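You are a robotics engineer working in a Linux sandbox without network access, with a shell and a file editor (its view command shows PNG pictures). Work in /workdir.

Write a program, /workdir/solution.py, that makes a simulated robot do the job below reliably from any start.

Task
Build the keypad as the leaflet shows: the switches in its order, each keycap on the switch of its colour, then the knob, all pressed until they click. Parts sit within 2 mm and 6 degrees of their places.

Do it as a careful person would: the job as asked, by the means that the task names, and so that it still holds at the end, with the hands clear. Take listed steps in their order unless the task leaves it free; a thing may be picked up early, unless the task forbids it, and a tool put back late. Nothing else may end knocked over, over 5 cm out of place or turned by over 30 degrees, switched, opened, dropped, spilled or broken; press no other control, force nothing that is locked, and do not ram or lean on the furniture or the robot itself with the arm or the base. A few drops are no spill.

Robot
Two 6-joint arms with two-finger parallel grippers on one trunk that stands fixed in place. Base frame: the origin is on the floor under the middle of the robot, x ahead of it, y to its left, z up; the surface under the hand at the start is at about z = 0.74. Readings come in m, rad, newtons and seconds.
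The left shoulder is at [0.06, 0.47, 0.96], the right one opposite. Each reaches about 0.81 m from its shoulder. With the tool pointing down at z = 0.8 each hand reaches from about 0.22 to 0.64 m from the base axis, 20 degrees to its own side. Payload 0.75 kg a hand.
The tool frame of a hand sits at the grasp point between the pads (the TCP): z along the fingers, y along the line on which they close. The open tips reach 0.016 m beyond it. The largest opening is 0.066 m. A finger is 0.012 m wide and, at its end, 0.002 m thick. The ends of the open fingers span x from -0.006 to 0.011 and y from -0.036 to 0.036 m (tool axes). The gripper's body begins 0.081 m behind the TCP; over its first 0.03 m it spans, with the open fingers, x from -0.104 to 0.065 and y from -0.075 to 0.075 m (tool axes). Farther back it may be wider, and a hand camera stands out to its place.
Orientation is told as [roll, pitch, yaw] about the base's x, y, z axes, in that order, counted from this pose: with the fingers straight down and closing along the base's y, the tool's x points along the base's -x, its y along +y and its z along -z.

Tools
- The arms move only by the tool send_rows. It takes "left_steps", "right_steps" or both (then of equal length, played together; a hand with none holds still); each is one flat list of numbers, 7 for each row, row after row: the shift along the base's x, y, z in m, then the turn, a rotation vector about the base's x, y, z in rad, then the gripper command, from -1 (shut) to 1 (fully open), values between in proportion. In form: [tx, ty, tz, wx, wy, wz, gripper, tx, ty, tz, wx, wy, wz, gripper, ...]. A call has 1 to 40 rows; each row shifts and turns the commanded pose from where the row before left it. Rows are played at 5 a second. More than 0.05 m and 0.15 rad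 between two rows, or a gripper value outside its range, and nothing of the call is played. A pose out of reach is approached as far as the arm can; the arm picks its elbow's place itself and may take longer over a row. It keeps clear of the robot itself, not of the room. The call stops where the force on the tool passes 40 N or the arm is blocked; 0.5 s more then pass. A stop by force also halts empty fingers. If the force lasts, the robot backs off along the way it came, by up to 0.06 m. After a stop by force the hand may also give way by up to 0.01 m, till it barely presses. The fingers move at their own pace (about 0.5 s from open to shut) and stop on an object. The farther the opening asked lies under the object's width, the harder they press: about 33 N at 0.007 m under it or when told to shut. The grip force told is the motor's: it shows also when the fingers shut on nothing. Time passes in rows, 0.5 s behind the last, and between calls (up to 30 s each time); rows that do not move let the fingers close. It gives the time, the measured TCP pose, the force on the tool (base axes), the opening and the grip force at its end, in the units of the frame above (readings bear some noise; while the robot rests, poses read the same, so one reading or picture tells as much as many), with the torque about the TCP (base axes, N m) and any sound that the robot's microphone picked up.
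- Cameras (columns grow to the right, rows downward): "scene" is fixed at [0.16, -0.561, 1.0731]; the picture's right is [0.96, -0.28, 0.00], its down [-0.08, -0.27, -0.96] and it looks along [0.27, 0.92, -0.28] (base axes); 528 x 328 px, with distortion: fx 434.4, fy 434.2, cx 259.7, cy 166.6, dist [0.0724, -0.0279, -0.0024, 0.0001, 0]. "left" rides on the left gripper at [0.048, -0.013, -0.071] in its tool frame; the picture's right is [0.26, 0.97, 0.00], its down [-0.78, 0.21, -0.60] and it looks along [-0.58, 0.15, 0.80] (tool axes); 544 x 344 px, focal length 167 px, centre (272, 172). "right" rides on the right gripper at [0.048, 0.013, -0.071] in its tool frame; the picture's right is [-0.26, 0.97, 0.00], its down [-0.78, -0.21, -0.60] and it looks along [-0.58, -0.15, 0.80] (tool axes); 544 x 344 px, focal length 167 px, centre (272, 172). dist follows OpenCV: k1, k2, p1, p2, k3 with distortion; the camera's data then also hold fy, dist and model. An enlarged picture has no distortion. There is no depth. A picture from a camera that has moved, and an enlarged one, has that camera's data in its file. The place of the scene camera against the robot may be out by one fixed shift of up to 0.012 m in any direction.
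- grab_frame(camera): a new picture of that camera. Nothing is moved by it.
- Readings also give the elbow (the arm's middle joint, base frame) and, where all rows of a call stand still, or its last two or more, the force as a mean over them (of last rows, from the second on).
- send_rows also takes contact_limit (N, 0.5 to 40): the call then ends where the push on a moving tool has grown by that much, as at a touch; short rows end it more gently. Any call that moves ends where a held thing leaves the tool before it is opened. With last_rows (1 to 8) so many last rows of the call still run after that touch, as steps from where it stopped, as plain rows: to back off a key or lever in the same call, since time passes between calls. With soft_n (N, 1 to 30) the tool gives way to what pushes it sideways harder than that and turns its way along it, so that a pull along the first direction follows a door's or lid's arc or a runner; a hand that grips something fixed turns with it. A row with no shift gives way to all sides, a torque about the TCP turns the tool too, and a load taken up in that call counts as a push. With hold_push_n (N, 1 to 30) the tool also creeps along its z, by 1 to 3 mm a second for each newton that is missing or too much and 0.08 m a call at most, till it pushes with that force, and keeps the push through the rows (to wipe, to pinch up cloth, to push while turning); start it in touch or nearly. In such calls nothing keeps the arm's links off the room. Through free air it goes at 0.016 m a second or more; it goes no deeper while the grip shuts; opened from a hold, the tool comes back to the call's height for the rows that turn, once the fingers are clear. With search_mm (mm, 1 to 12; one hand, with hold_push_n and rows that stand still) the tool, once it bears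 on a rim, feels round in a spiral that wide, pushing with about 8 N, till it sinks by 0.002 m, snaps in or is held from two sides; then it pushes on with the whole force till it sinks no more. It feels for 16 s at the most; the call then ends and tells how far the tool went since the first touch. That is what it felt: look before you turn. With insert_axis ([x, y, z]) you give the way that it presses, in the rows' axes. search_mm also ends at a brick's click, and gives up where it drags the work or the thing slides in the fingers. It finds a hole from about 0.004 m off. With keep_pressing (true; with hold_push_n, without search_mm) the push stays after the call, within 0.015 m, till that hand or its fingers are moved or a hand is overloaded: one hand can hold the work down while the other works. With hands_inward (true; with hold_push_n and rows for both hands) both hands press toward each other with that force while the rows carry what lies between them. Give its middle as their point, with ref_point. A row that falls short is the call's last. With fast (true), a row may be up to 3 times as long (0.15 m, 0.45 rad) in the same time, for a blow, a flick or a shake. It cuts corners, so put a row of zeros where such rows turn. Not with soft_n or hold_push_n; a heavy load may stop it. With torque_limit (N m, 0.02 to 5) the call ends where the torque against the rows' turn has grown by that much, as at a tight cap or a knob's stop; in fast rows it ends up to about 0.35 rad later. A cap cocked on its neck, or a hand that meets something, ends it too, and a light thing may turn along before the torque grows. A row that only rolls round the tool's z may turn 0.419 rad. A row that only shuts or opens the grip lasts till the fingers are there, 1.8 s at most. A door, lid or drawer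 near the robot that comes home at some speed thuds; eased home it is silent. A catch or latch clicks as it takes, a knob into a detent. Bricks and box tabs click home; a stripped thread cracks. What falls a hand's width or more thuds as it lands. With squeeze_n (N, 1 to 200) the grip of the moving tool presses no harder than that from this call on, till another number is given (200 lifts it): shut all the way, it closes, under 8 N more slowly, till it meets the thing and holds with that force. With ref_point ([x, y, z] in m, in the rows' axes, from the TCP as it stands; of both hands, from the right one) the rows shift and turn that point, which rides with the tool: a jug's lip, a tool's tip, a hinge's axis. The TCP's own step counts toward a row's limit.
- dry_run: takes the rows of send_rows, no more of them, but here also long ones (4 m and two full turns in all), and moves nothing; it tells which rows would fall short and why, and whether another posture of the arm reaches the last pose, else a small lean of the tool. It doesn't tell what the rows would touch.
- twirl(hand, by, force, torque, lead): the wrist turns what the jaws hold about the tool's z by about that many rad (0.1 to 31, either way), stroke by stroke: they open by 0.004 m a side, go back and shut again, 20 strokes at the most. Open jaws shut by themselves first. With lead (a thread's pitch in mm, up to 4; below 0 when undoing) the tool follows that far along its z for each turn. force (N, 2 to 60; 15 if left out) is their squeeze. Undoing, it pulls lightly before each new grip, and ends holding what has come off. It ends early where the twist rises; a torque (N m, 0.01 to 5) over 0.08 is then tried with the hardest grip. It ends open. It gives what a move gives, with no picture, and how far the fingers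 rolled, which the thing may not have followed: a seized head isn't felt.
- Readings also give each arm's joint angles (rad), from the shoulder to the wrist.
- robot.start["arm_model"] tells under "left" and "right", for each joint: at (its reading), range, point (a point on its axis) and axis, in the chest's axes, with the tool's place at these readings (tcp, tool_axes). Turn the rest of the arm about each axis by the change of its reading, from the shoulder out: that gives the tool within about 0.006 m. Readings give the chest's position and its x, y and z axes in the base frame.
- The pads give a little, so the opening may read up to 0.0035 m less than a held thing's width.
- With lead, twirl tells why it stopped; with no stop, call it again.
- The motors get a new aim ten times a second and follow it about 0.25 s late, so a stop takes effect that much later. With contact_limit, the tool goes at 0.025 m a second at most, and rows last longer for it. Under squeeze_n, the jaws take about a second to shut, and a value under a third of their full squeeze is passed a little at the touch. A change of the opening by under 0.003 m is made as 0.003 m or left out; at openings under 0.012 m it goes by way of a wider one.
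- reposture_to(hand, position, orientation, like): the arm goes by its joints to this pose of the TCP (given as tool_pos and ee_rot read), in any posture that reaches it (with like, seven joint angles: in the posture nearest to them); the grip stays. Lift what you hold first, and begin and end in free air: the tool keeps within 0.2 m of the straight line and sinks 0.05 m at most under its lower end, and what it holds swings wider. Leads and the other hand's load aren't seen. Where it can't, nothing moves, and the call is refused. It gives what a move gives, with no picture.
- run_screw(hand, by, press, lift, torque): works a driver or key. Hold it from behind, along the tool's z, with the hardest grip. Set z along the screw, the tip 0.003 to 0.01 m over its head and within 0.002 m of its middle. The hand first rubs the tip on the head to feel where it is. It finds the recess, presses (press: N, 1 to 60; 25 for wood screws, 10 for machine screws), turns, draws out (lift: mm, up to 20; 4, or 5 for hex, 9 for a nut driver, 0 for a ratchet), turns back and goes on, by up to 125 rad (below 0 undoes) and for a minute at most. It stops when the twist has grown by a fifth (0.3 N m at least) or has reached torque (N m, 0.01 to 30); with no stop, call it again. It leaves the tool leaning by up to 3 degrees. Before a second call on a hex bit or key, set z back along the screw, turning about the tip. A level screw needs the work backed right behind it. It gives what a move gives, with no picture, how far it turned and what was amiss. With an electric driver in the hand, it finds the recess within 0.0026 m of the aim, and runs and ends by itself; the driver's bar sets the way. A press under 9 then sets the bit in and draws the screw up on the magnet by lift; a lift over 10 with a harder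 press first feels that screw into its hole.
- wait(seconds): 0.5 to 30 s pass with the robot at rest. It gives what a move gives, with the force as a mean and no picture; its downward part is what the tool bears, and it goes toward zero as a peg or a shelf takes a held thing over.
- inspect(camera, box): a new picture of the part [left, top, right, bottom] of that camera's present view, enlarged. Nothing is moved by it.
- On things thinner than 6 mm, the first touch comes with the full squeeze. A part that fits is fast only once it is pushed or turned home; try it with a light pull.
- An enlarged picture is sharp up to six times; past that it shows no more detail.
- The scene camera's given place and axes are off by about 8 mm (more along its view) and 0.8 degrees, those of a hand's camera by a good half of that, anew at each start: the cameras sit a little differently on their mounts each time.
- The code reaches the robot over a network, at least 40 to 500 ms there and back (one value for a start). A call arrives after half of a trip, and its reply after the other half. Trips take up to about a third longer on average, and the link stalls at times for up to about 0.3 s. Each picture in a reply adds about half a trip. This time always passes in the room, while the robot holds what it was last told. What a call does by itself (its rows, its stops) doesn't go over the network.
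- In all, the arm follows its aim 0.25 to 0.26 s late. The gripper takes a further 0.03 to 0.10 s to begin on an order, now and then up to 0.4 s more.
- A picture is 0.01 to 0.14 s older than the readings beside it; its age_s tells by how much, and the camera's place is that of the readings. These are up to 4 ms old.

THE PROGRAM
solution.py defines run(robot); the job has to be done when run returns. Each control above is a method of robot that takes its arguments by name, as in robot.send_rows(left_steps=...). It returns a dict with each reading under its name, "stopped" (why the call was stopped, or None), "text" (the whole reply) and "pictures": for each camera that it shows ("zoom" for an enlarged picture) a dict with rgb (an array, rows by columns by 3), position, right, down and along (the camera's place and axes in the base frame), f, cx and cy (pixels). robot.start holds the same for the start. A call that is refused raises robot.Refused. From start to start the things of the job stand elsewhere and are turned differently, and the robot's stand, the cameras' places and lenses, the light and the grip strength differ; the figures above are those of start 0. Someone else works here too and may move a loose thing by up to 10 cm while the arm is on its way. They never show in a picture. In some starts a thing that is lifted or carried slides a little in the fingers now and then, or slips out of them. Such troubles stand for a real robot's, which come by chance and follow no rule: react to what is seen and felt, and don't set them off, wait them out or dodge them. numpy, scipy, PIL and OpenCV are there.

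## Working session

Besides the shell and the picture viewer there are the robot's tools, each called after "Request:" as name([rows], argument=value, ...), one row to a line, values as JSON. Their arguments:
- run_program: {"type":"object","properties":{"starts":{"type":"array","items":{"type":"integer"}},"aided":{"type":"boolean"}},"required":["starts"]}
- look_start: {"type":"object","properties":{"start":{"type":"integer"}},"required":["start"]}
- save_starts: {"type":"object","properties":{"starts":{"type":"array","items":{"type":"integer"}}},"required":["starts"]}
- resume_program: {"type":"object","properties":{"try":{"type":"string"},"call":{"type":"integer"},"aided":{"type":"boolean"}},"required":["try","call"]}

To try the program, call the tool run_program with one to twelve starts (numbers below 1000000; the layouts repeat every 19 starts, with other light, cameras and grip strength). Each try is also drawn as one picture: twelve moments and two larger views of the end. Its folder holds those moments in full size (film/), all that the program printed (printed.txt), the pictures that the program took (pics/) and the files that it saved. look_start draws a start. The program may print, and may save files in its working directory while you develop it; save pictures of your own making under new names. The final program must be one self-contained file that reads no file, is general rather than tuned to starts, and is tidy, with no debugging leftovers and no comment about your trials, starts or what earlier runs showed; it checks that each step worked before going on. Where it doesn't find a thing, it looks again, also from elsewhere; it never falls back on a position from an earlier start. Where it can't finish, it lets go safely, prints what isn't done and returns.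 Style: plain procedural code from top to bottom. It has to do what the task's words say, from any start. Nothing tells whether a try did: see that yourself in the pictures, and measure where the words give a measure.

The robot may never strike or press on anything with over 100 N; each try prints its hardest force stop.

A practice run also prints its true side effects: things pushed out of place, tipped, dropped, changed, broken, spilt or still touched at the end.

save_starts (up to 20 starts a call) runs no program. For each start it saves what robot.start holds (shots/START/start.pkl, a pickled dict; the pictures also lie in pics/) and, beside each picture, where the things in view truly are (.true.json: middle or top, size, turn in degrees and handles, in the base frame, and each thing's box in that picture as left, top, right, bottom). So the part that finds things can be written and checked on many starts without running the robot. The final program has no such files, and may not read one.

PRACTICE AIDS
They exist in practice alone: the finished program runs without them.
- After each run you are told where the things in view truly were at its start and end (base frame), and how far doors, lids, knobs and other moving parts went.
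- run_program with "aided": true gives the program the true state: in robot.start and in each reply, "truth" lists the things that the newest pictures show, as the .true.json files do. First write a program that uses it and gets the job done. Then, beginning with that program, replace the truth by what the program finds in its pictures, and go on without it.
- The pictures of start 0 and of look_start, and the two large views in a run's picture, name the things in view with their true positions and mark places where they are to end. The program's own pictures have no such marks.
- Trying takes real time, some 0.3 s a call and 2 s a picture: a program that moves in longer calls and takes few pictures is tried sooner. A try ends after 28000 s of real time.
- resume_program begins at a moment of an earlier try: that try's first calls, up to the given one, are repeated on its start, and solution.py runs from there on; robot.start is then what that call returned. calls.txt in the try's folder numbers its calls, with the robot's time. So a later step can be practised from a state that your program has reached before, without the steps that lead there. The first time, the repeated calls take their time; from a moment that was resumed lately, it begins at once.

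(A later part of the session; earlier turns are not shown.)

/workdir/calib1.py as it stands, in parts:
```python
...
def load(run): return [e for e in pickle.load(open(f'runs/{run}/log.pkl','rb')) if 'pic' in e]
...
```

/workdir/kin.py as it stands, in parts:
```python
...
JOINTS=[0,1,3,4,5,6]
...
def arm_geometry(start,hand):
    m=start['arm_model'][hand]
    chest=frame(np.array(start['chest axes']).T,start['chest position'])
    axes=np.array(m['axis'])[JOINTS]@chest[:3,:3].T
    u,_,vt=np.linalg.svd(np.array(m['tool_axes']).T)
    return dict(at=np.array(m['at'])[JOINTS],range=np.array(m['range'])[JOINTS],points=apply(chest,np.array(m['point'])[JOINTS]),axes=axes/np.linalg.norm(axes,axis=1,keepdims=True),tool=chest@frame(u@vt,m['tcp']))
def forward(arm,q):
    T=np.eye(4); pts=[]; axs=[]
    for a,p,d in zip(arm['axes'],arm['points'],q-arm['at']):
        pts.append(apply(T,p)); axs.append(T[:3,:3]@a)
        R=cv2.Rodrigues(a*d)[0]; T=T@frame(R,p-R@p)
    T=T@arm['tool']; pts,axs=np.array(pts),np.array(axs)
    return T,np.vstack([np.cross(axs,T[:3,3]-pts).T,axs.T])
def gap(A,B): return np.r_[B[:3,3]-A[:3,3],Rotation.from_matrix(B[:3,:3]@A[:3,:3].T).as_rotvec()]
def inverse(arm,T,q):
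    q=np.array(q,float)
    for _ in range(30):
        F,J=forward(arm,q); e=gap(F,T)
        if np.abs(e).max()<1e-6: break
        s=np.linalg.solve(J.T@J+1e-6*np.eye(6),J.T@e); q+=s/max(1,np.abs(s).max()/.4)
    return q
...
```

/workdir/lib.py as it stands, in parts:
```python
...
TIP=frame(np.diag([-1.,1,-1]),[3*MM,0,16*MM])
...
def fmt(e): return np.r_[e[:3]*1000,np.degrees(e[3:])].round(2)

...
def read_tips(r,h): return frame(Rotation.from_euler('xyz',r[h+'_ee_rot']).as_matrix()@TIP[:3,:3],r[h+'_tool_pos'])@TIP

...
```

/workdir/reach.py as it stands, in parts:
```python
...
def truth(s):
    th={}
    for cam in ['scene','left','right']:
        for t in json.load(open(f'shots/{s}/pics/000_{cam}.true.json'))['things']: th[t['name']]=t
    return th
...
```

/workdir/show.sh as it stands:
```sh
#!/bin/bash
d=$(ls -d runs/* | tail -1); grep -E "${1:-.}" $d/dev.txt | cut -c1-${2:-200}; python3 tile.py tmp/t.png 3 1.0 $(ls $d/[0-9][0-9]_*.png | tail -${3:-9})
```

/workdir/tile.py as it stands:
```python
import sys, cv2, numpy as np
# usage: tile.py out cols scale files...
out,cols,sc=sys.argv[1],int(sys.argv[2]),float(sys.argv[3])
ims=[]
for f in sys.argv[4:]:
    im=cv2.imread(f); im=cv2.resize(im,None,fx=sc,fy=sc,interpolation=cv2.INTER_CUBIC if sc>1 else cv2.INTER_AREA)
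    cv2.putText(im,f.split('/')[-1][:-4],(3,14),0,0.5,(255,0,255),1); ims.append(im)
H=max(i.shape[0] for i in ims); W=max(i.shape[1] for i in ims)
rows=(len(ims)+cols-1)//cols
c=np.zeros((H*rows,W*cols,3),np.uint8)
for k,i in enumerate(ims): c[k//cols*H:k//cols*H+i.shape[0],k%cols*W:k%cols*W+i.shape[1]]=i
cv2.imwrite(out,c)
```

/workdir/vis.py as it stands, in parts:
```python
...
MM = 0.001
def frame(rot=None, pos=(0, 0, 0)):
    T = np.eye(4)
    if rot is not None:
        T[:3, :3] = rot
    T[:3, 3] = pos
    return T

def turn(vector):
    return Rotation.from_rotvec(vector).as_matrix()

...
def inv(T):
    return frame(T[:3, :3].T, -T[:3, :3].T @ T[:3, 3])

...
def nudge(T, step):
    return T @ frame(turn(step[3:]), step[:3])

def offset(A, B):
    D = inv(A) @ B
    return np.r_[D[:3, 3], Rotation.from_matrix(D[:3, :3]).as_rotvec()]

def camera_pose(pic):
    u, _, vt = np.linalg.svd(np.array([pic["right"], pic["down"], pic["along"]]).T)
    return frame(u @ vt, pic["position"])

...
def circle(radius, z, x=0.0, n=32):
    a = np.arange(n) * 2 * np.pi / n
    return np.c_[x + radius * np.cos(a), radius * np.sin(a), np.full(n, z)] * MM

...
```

```bash
cd /workdir
python3 reach.py; cat > lay.py <<'EOF'
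from reach import *
import cv2
K=420; ims=[]
col=dict(green=(0,160,0),red=(0,0,220),white=(160,160,160),blue=(220,60,0),yellow=(0,200,220),keypad=(0,0,0))
for s in range(19):
    im=np.full((330,400,3),255,np.uint8); f=lambda p:(int(200-(p[1]-(.17 if s not in(13,17) else -.17))*K),int(370-p[0]*K))
    for sh in((.06,.47),(.06,-.47)):
        for r,c in((.575,(0,200,0)),(.70,(200,200,255))): cv2.circle(im,f(sh),int(r*K),c,1)
    for n,t in truth(s).items():
        a=np.radians(t['yaw']); u=np.array([np.cos(a),np.sin(a)]); v=np.array([-u[1],u[0]]); c=np.array(t['centre'][:2])
        if 'case' in n or 'leaf' in n:
            hx,hy=np.array(t['size'][:2])/2
            cv2.polylines(im,[np.array([f(c+i*u*hx+j*v*hy) for i,j in((1,1),(1,-1),(-1,-1),(-1,1))])],True,(0,0,0))
            if 'case' in n: cv2.circle(im,f(c+u*.056),2,(0,0,0),-1)
        else: cv2.circle(im,f(c),4,col[n.split()[0]],-1 if 'switch' not in n else 1)
    cv2.putText(im,str(s),(5,20),0,.7,(0,0,0),2); cv2.rectangle(im,(0,0),(399,329),(0,0,0)); ims.append(im)
ims.append(ims[0]*0); cv2.imwrite('tmp/t.png',np.vstack([np.hstack(ims[i:i+5]) for i in range(0,20,5)]))
print(truth(0)['keypad leaflet'])
EOF
python3 lay.py
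```

```text
0 case L [0.457, 0.507, 0.53] R [0.72, 0.651, 0.623] yaw -94.0
      yeltch L0.677 R0.573
      min gap 0.052 to case 0.029
1 case L [0.558, 0.493, 0.467] R [0.793, 0.754, 0.74] yaw 177.0
      whitch L0.689 R0.488 | whicap L0.605 R0.602 | yeltch L0.593 R0.569 | yelcap L0.649 R0.683
      min gap 0.038 to case 0.044
2 case L [0.564, 0.601, 0.619] R [0.819, 0.757, 0.731] yaw -94.0
      gretch L0.658 R0.886 | whitch L0.758 R0.614 | whicap L0.630 R0.943 | blutch L0.617 R0.591 | yeltch L0.643 R0.483 | yelcap L0.707 R0.695
      min gap 0.071 to case 0.038
3 case L [0.552, 0.499, 0.479] R [0.583, 0.652, 0.682] yaw 82.0
      gretch L0.634 R0.785 | redtch L0.687 R0.591 | redcap L0.600 R0.808 | blutch L0.609 R0.736 | yeltch L0.657 R0.449
      min gap 0.044 to case 0.076
4 case L [0.515, 0.446, 0.418] R [0.487, 0.56, 0.591] yaw 87.0
      
      min gap 0.044 to case 0.038
5 case L [0.617, 0.579, 0.566] R [0.673, 0.613, 0.589] yaw -167.0
      grecap L0.725 R0.624 | blutch L0.598 R0.479 | yeltch L0.669 R0.592 | yelcap L0.720 R0.744
      min gap 0.052 to case 0.042
6 case L [0.466, 0.419, 0.402] R [0.733, 0.69, 0.673] yaw -172.0
      yelcap L0.642 R0.618
      min gap 0.043 to case 0.041
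7 case L [0.552, 0.58, 0.594] R [0.712, 0.638, 0.607] yaw -113.0
      whitch L0.669 R0.588 | blutch L0.722 R0.521
      min gap 0.04 to case 0.043
8 case L [0.476, 0.412, 0.386] R [0.679, 0.668, 0.665] yaw 163.0
      gretch L0.632 R0.558 | redtch L0.633 R0.732 | yeltch L0.715 R0.545
      min gap 0.047 to case 0.034
9 case L [0.53, 0.472, 0.449] R [0.793, 0.748, 0.73] yaw -175.0
      gretch L0.650 R0.674 | grecap L0.592 R0.578 | redtch L0.674 R0.511 | whitch L0.588 R0.498
      min gap 0.059 to case 0.041
10 case L [0.553, 0.489, 0.463] R [0.795, 0.832, 0.85] yaw 117.0
      redtch L0.596 R0.479 | yeltch L0.687 R0.642 | yelcap L0.616 R0.845
      min gap 0.039 to case 0.044
11 case L [0.518, 0.568, 0.591] R [0.853, 0.801, 0.78] yaw -78.0
      redtch L0.733 R0.665 | yelcap L0.690 R0.676
      min gap 0.046 to case 0.034
12 case L [0.581, 0.545, 0.532] R [0.577, 0.531, 0.514] yaw -176.0
      whitch L0.646 R0.531 | yeltch L0.747 R0.649 | keynob L0.635 R0.642
      min gap 0.052 to case 0.044
13 case L [0.686, 0.687, 0.69] R [0.437, 0.509, 0.54] yaw 28.0
      redcap L0.556 R0.586 | whitch L0.656 R0.641
      min gap 0.057 to case 0.06
14 case L [0.527, 0.456, 0.427] R [0.696, 0.736, 0.754] yaw 118.0
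      
      min gap 0.046 to case 0.044
15 case L [0.514, 0.568, 0.593] R [0.697, 0.634, 0.609] yaw -90.0
      grecap L0.663 R0.659 | whicap L0.585 R0.467 | keynob L0.592 R0.717
      min gap 0.041 to case 0.042
16 case L [0.592, 0.54, 0.519] R [0.705, 0.658, 0.639] yaw -178.0
      redtch L0.602 R0.570
      min gap 0.05 to case 0.032
17 case L [0.68, 0.712, 0.727] R [0.558, 0.485, 0.454] yaw -122.0
      gretch L0.603 R0.668 | redtch L0.851 R0.618 | yeltch L0.560 R0.615 | yelcap L0.646 R0.625 | keynob L0.716 R0.695
      min gap 0.041 to case 0.041
18 case L [0.597, 0.54, 0.517] R [0.745, 0.698, 0.68] yaw -179.0
      whitch L0.591 R0.507 | yelcap L0.613 R0.567
      min gap 0.051 to case 0.034
{'name': 'keypad leaflet', 'centre': [0.711, 0.221, 0.873], 'size': [0.42, 0.193, 0.265], 'yaw': -78.0, 'tilt': 0, 'foot_top_z': [0.74, 1.005], 'box': [304, 197, 475, 344]}
```

View /workdir/tmp/t.png

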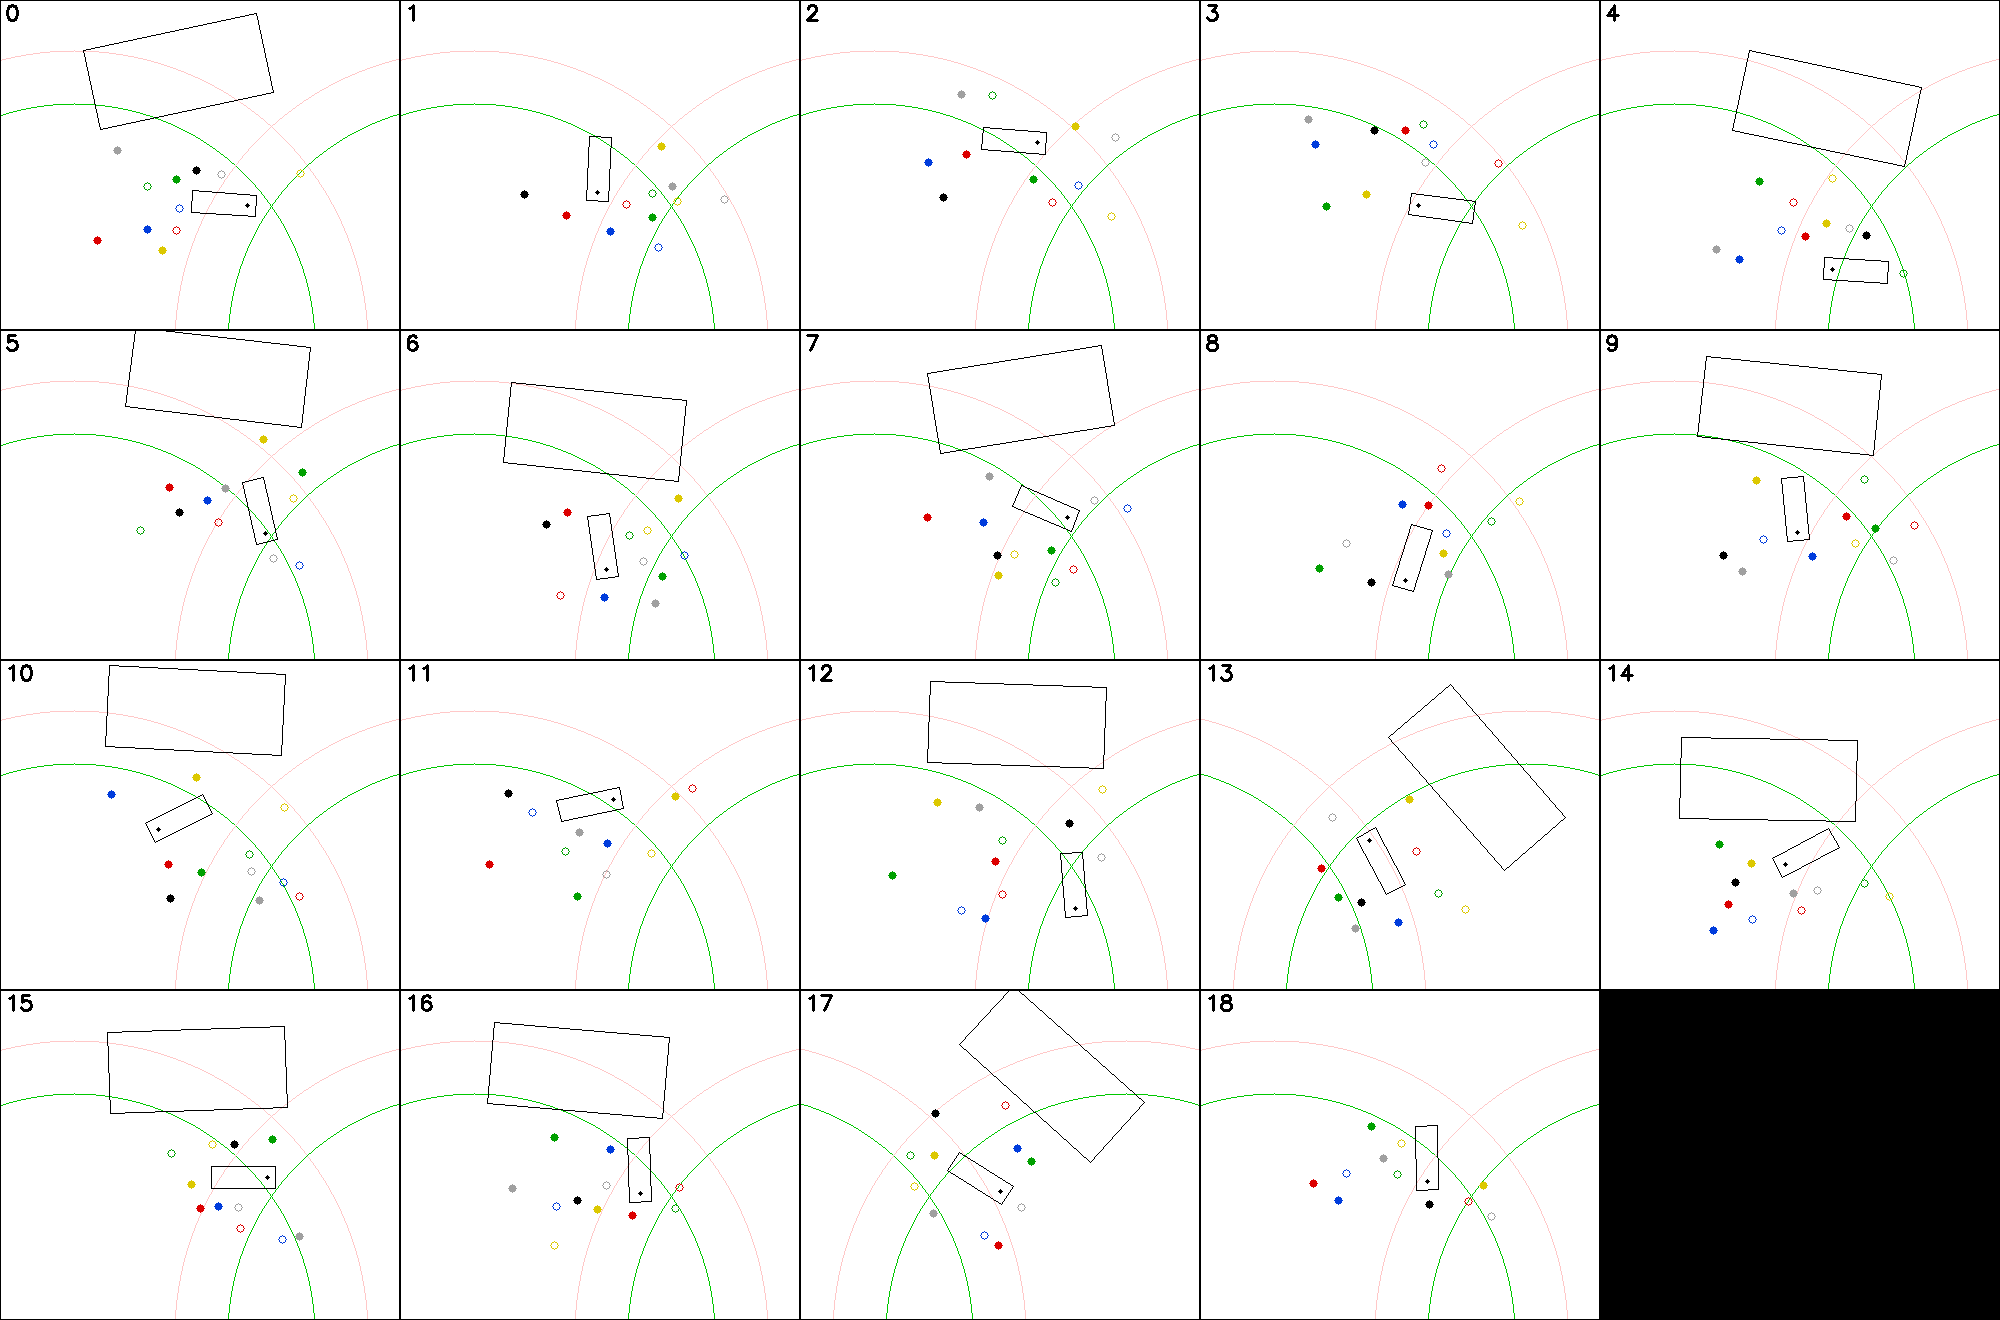

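```bash
cd /workdir && python3 -c "
from reach import *
for s in range(19):
    t=truth(s); print(s,[(n,v['centre'],v['yaw'],v['size']) for n,v in t.items() if not any(k in n for k in('switch','keycap','keypad knob','case'))])
"; python3 tile.py tmp/t.png 3 1.0 shots/{1,2,3,8,11,18}/pics/000_scene.png shots/{2,3,11}/pics/000_left.png
```

```text
0 [('keypad leaflet', [0.711, 0.221, 0.873], -78.0, [0.42, 0.193, 0.265])]
1 []
2 []
3 []
4 [('keypad leaflet', [0.622, 0.106, 0.873], -102.0, [0.42, 0.193, 0.265])]
5 [('keypad leaflet', [0.769, 0.126, 0.873], -97.0, [0.42, 0.193, 0.265])]
6 [('keypad leaflet', [0.639, 0.182, 0.873], -96.0, [0.42, 0.193, 0.265])]
7 [('keypad leaflet', [0.715, 0.12, 0.873], -81.0, [0.42, 0.193, 0.265])]
8 []
9 [('keypad leaflet', [0.701, 0.194, 0.873], -96.0, [0.42, 0.193, 0.265])]
10 [('keypad leaflet', [0.76, 0.181, 0.873], -93.0, [0.42, 0.193, 0.265])]
11 []
12 [('keypad leaflet', [0.726, 0.129, 0.873], -92.0, [0.42, 0.193, 0.265])]
13 [('keypad leaflet', [0.601, -0.354, 0.873], -139.0, [0.42, 0.193, 0.265])]
14 [('keypad leaflet', [0.597, 0.245, 0.873], -91.0, [0.42, 0.193, 0.265])]
15 [('keypad leaflet', [0.691, 0.176, 0.873], -88.0, [0.42, 0.193, 0.265])]
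16 [('keypad leaflet', [0.689, 0.221, 0.873], -95.0, [0.42, 0.193, 0.265])]
17 [('keypad leaflet', [0.683, -0.294, 0.873], -132.0, [0.42, 0.193, 0.265])]
18 []
```

View /workdir/tmp/t.png

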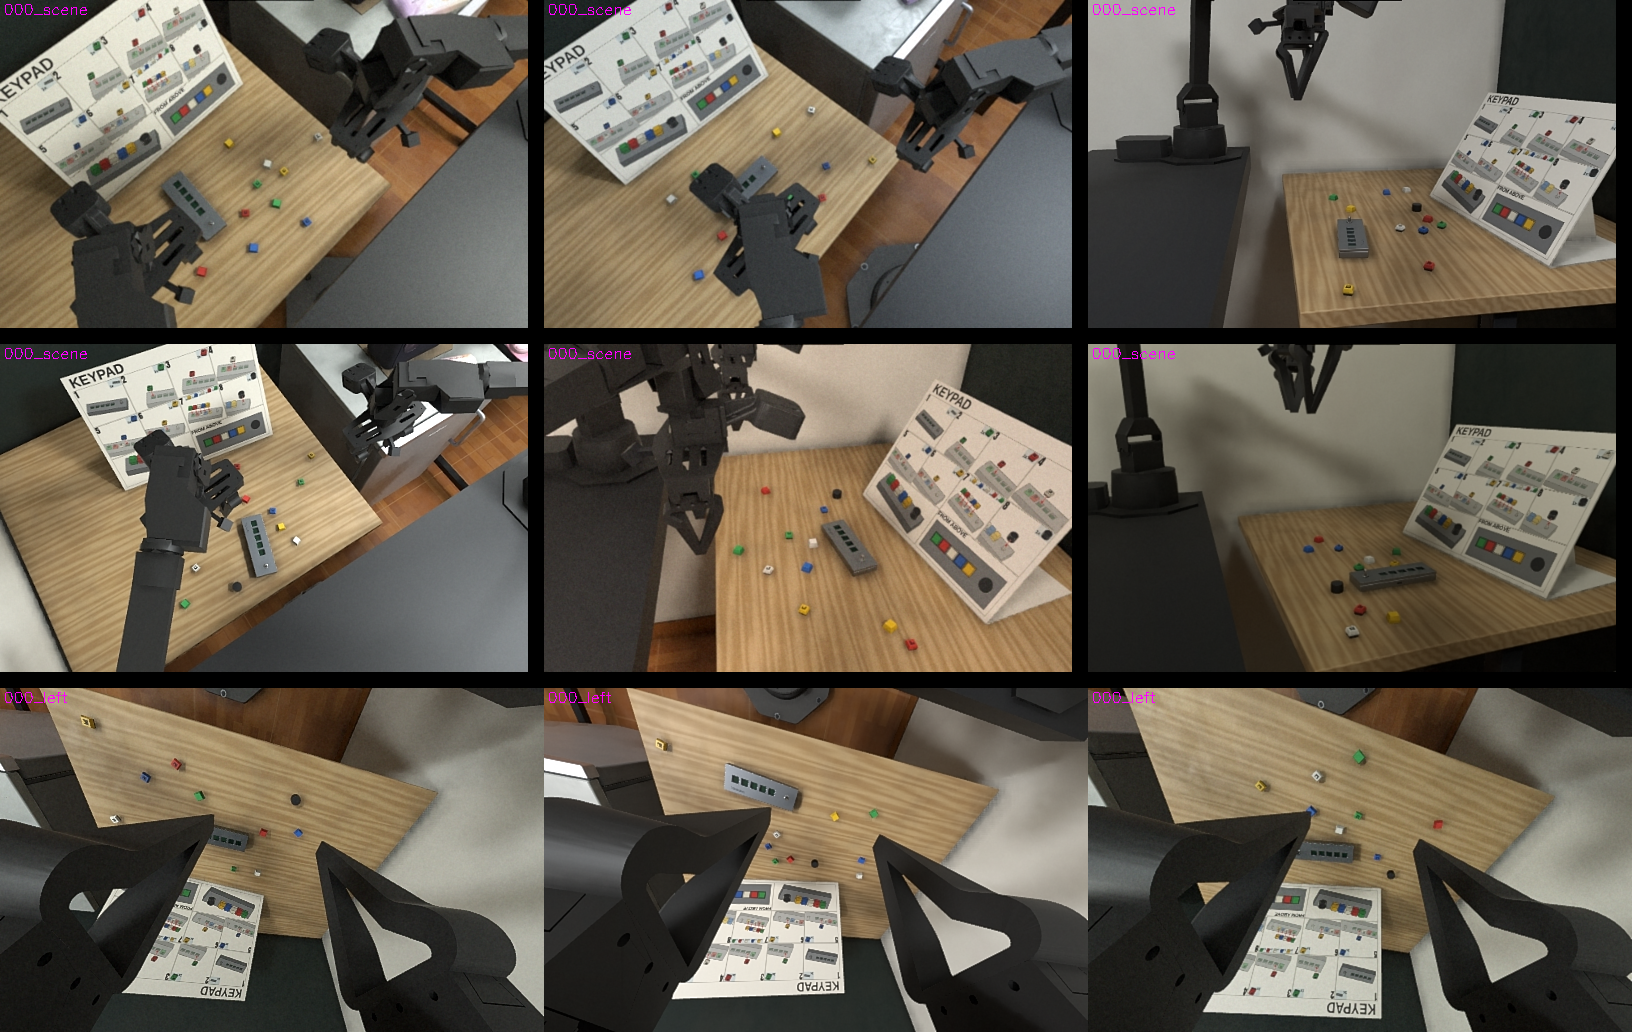

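```bash
cd /workdir && cat > ana5.py <<'EOF'
from lib import *
from scipy.optimize import least_squares
D=pickle.load(open('tmp/cal2.pkl','rb')); st=pickle.load(open('shots/0/start.pkl','rb')); geo=arm_geometry(st,'left')
nom=inv(read_tips(st,'left'))@camera_pose(st['pictures']['left'])
mount=inv(inv(nom)@frame(None,np.array([-3.25,-4.8,3.61])*MM))
obs=[]
for d in D:
    if d['r'] is None or d.get('q2',0)<.7: continue
    tips=camera_pose(d['pic'])@inv(nom); q=inverse(geo,tips@inv(TIP),np.array(d['r']['left_joint angles'])[JOINTS])
    W=d['W'].copy()
    if d['kind']=='case': W=W@frame(None,[0,.002,.0025])
    rel=mount@d['pose']; obs.append((d['kind'],tips,q,rel,W))
    if d['kind']=='case': print(q,fmt(gap(tips,W@inv(rel))),fmt(offset(tips,W@inv(rel))))
def res(x,mode):
    o=[]
    for kind,tips,q,rel,W in obs:
        T=tips
        if 'j' in mode: T=forward(geo,q+x[:6])[0]@TIP
        if 't' in mode: T=nudge(T,x[6:12])
        if 'b' in mode: T=frame(turn(x[15:18])@T[:3,:3],T[:3,3]+x[12:15])
        e=gap(W,T@rel); o.append(e*np.r_[[1/.001]*3,[1/.005 if kind=='case' else 0]*3]*(1 if kind in('case','switch') else .2))
    return np.r_[np.concatenate(o),x/.1]
for mode in('j','t','b','jt','tb','jtb'):
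    r=least_squares(res,np.zeros(18),args=(mode,),loss='soft_l1'); e=r.fun[:-18].reshape(-1,6); k=np.array([o[0]=='case' for o in obs]); k2=np.array([o[0]=='switch' for o in obs])
    print(mode,round(r.cost,1),'case rms',np.sqrt((e[k]**2).mean(0))*[1,1,1,.29,.29,.29],'sw',np.sqrt((e[k2]**2).mean(0))[:3],'\n    ',np.degrees(r.x[:6]),fmt(r.x[6:12]),fmt(r.x[12:]))
EOF
python3 ana5.py
```

```text
[ 0.75  0.49  1.57 -0.02  1.12  2.25] [  0.9  -17.91  -0.69   2.26   1.58   0.94] [-17.82  -2.16  -0.11   1.76  -2.13   0.91]
[ 0.74  0.51  1.62 -0.02  1.03  2.25] [ -0.75 -16.36  -0.88   1.28   0.37   1.  ] [-16.39  -0.4   -0.52   0.48  -1.25   0.99]
[ 0.74  0.5   1.58 -0.02  1.1   1.55] [ -0.16 -16.65  -0.81   1.77   1.24   1.3 ] [-12.07 -11.49  -0.18   2.15  -0.36   1.27]
[ 0.77  0.65  1.36 -0.01  1.14  0.78] [ -0.77 -15.95  -1.27   1.89   0.7    1.17] [ -0.93 -15.96  -1.13   1.9    0.69   1.16]
[ 0.84  0.67  1.26 -0.    1.23  0.09] [ 0.39  3.81 -1.66  1.87  0.14  1.21] [-2.27  3.06 -1.71  1.26  1.38  1.23]
[ 0.84  0.67  1.26 -0.    1.23  0.09] [ 0.55  3.7  -1.66  1.91  0.26  1.2 ] [-2.08  3.08 -1.71  1.2   1.49  1.22]
[ 0.84  0.67  1.26 -0.    1.22  0.09] [ 0.44  3.54 -1.73  1.93  0.01  1.21] [-2.06  2.89 -1.76  1.39  1.32  1.23]
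[0.82 0.65 1.39 0.   1.12 0.06] [ 0.93  3.86 -1.44  1.76  0.47  1.16] [-1.95  3.45 -1.48  0.93  1.55  1.18]
j 97.9 case rms [ 1.06 14.21  0.32  0.24  0.5   0.1 ] sw [0.47 0.67 0.41] 
     [ 0.05  0.8  -1.16 -0.98  1.96  1.59] [0. 0. 0. 0. 0. 0.] [0. 0. 0. 0. 0. 0.]
t 167.7 case rms [ 1.94 10.74  0.68  1.45  0.55  0.17] sw [2.78 3.32 1.1 ] 
     [0. 0. 0. 0. 0. 0.] [-1.08  2.64 -1.2   1.37  0.92  1.23] [0. 0. 0. 0. 0. 0.]
b 100.6 case rms [ 1.1  14.27  0.41  0.26  0.55  0.11] sw [0.47 0.81 0.22] 
     [0. 0. 0. 0. 0. 0.] [0. 0. 0. 0. 0. 0.] [ 0.57  3.46 -1.17  1.83  0.45  1.17]
jt 89.7 case rms [ 0.69 13.52  0.23  0.28  0.36  0.11] sw [0.47 0.55 0.51] 
     [-0.09  1.09 -1.14 -0.66  1.55  0.66] [-0.66  0.43  2.51  0.44  0.01  0.66] [0. 0. 0. 0. 0. 0.]
tb 89.2 case rms [ 0.73 13.37  0.39  0.29  0.36  0.12] sw [0.45 0.54 0.36] 
     [0. 0. 0. 0. 0. 0.] [-1.18  0.57 -2.54  0.45  0.03 -0.52] [1.51 2.86 1.34 1.51 0.56 1.67]
jtb 87.9 case rms [ 0.71 13.25  0.27  0.27  0.35  0.12] sw [0.49 0.55 0.37] 
     [ 0.66  0.44  0.06 -0.42  1.37 -0.34] [-1.08  0.59 -6.07  0.38 -0.03 -0.34] [ 9.03  0.59  8.49 -0.01 -0.45  2.65]
```

```bash
cd /workdir && python3 - <<'EOF'
import cv2,numpy as np,glob
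f=sorted(glob.glob('runs/017_start0/pics/*zoom.png')); print(f)
a=cv2.imread(f[4])[0:120,200:480]; b=cv2.imread(f[3])[0:240,200:480]; c=cv2.imread('runs/007_start0/shaft39.png'); d=cv2.imread('runs/007_start0/v024_keypad_case.png'); e=cv2.imread(sorted(glob.glob('runs/015_start0/pics/*zoom.png'))[-2])
r=lambda i,k:cv2.resize(i,None,fx=k,fy=k,interpolation=cv2.INTER_CUBIC)
C=np.zeros((1080,1660,3),np.uint8); C[:360,:840]=r(a,3); C[360:1080,:840]=r(b,3); C[:516,844:1660]=r(c,1.5); C[520:1036,844:1660]=r(d,1.5)
cv2.imwrite('tmp/t.png',C)
EOF
```

```text
['runs/017_start0/pics/110_zoom.png', 'runs/017_start0/pics/111_zoom.png', 'runs/017_start0/pics/126_zoom.png', 'runs/017_start0/pics/127_zoom.png', 'runs/017_start0/pics/149_zoom.png', 'runs/017_start0/pics/150_zoom.png']
```

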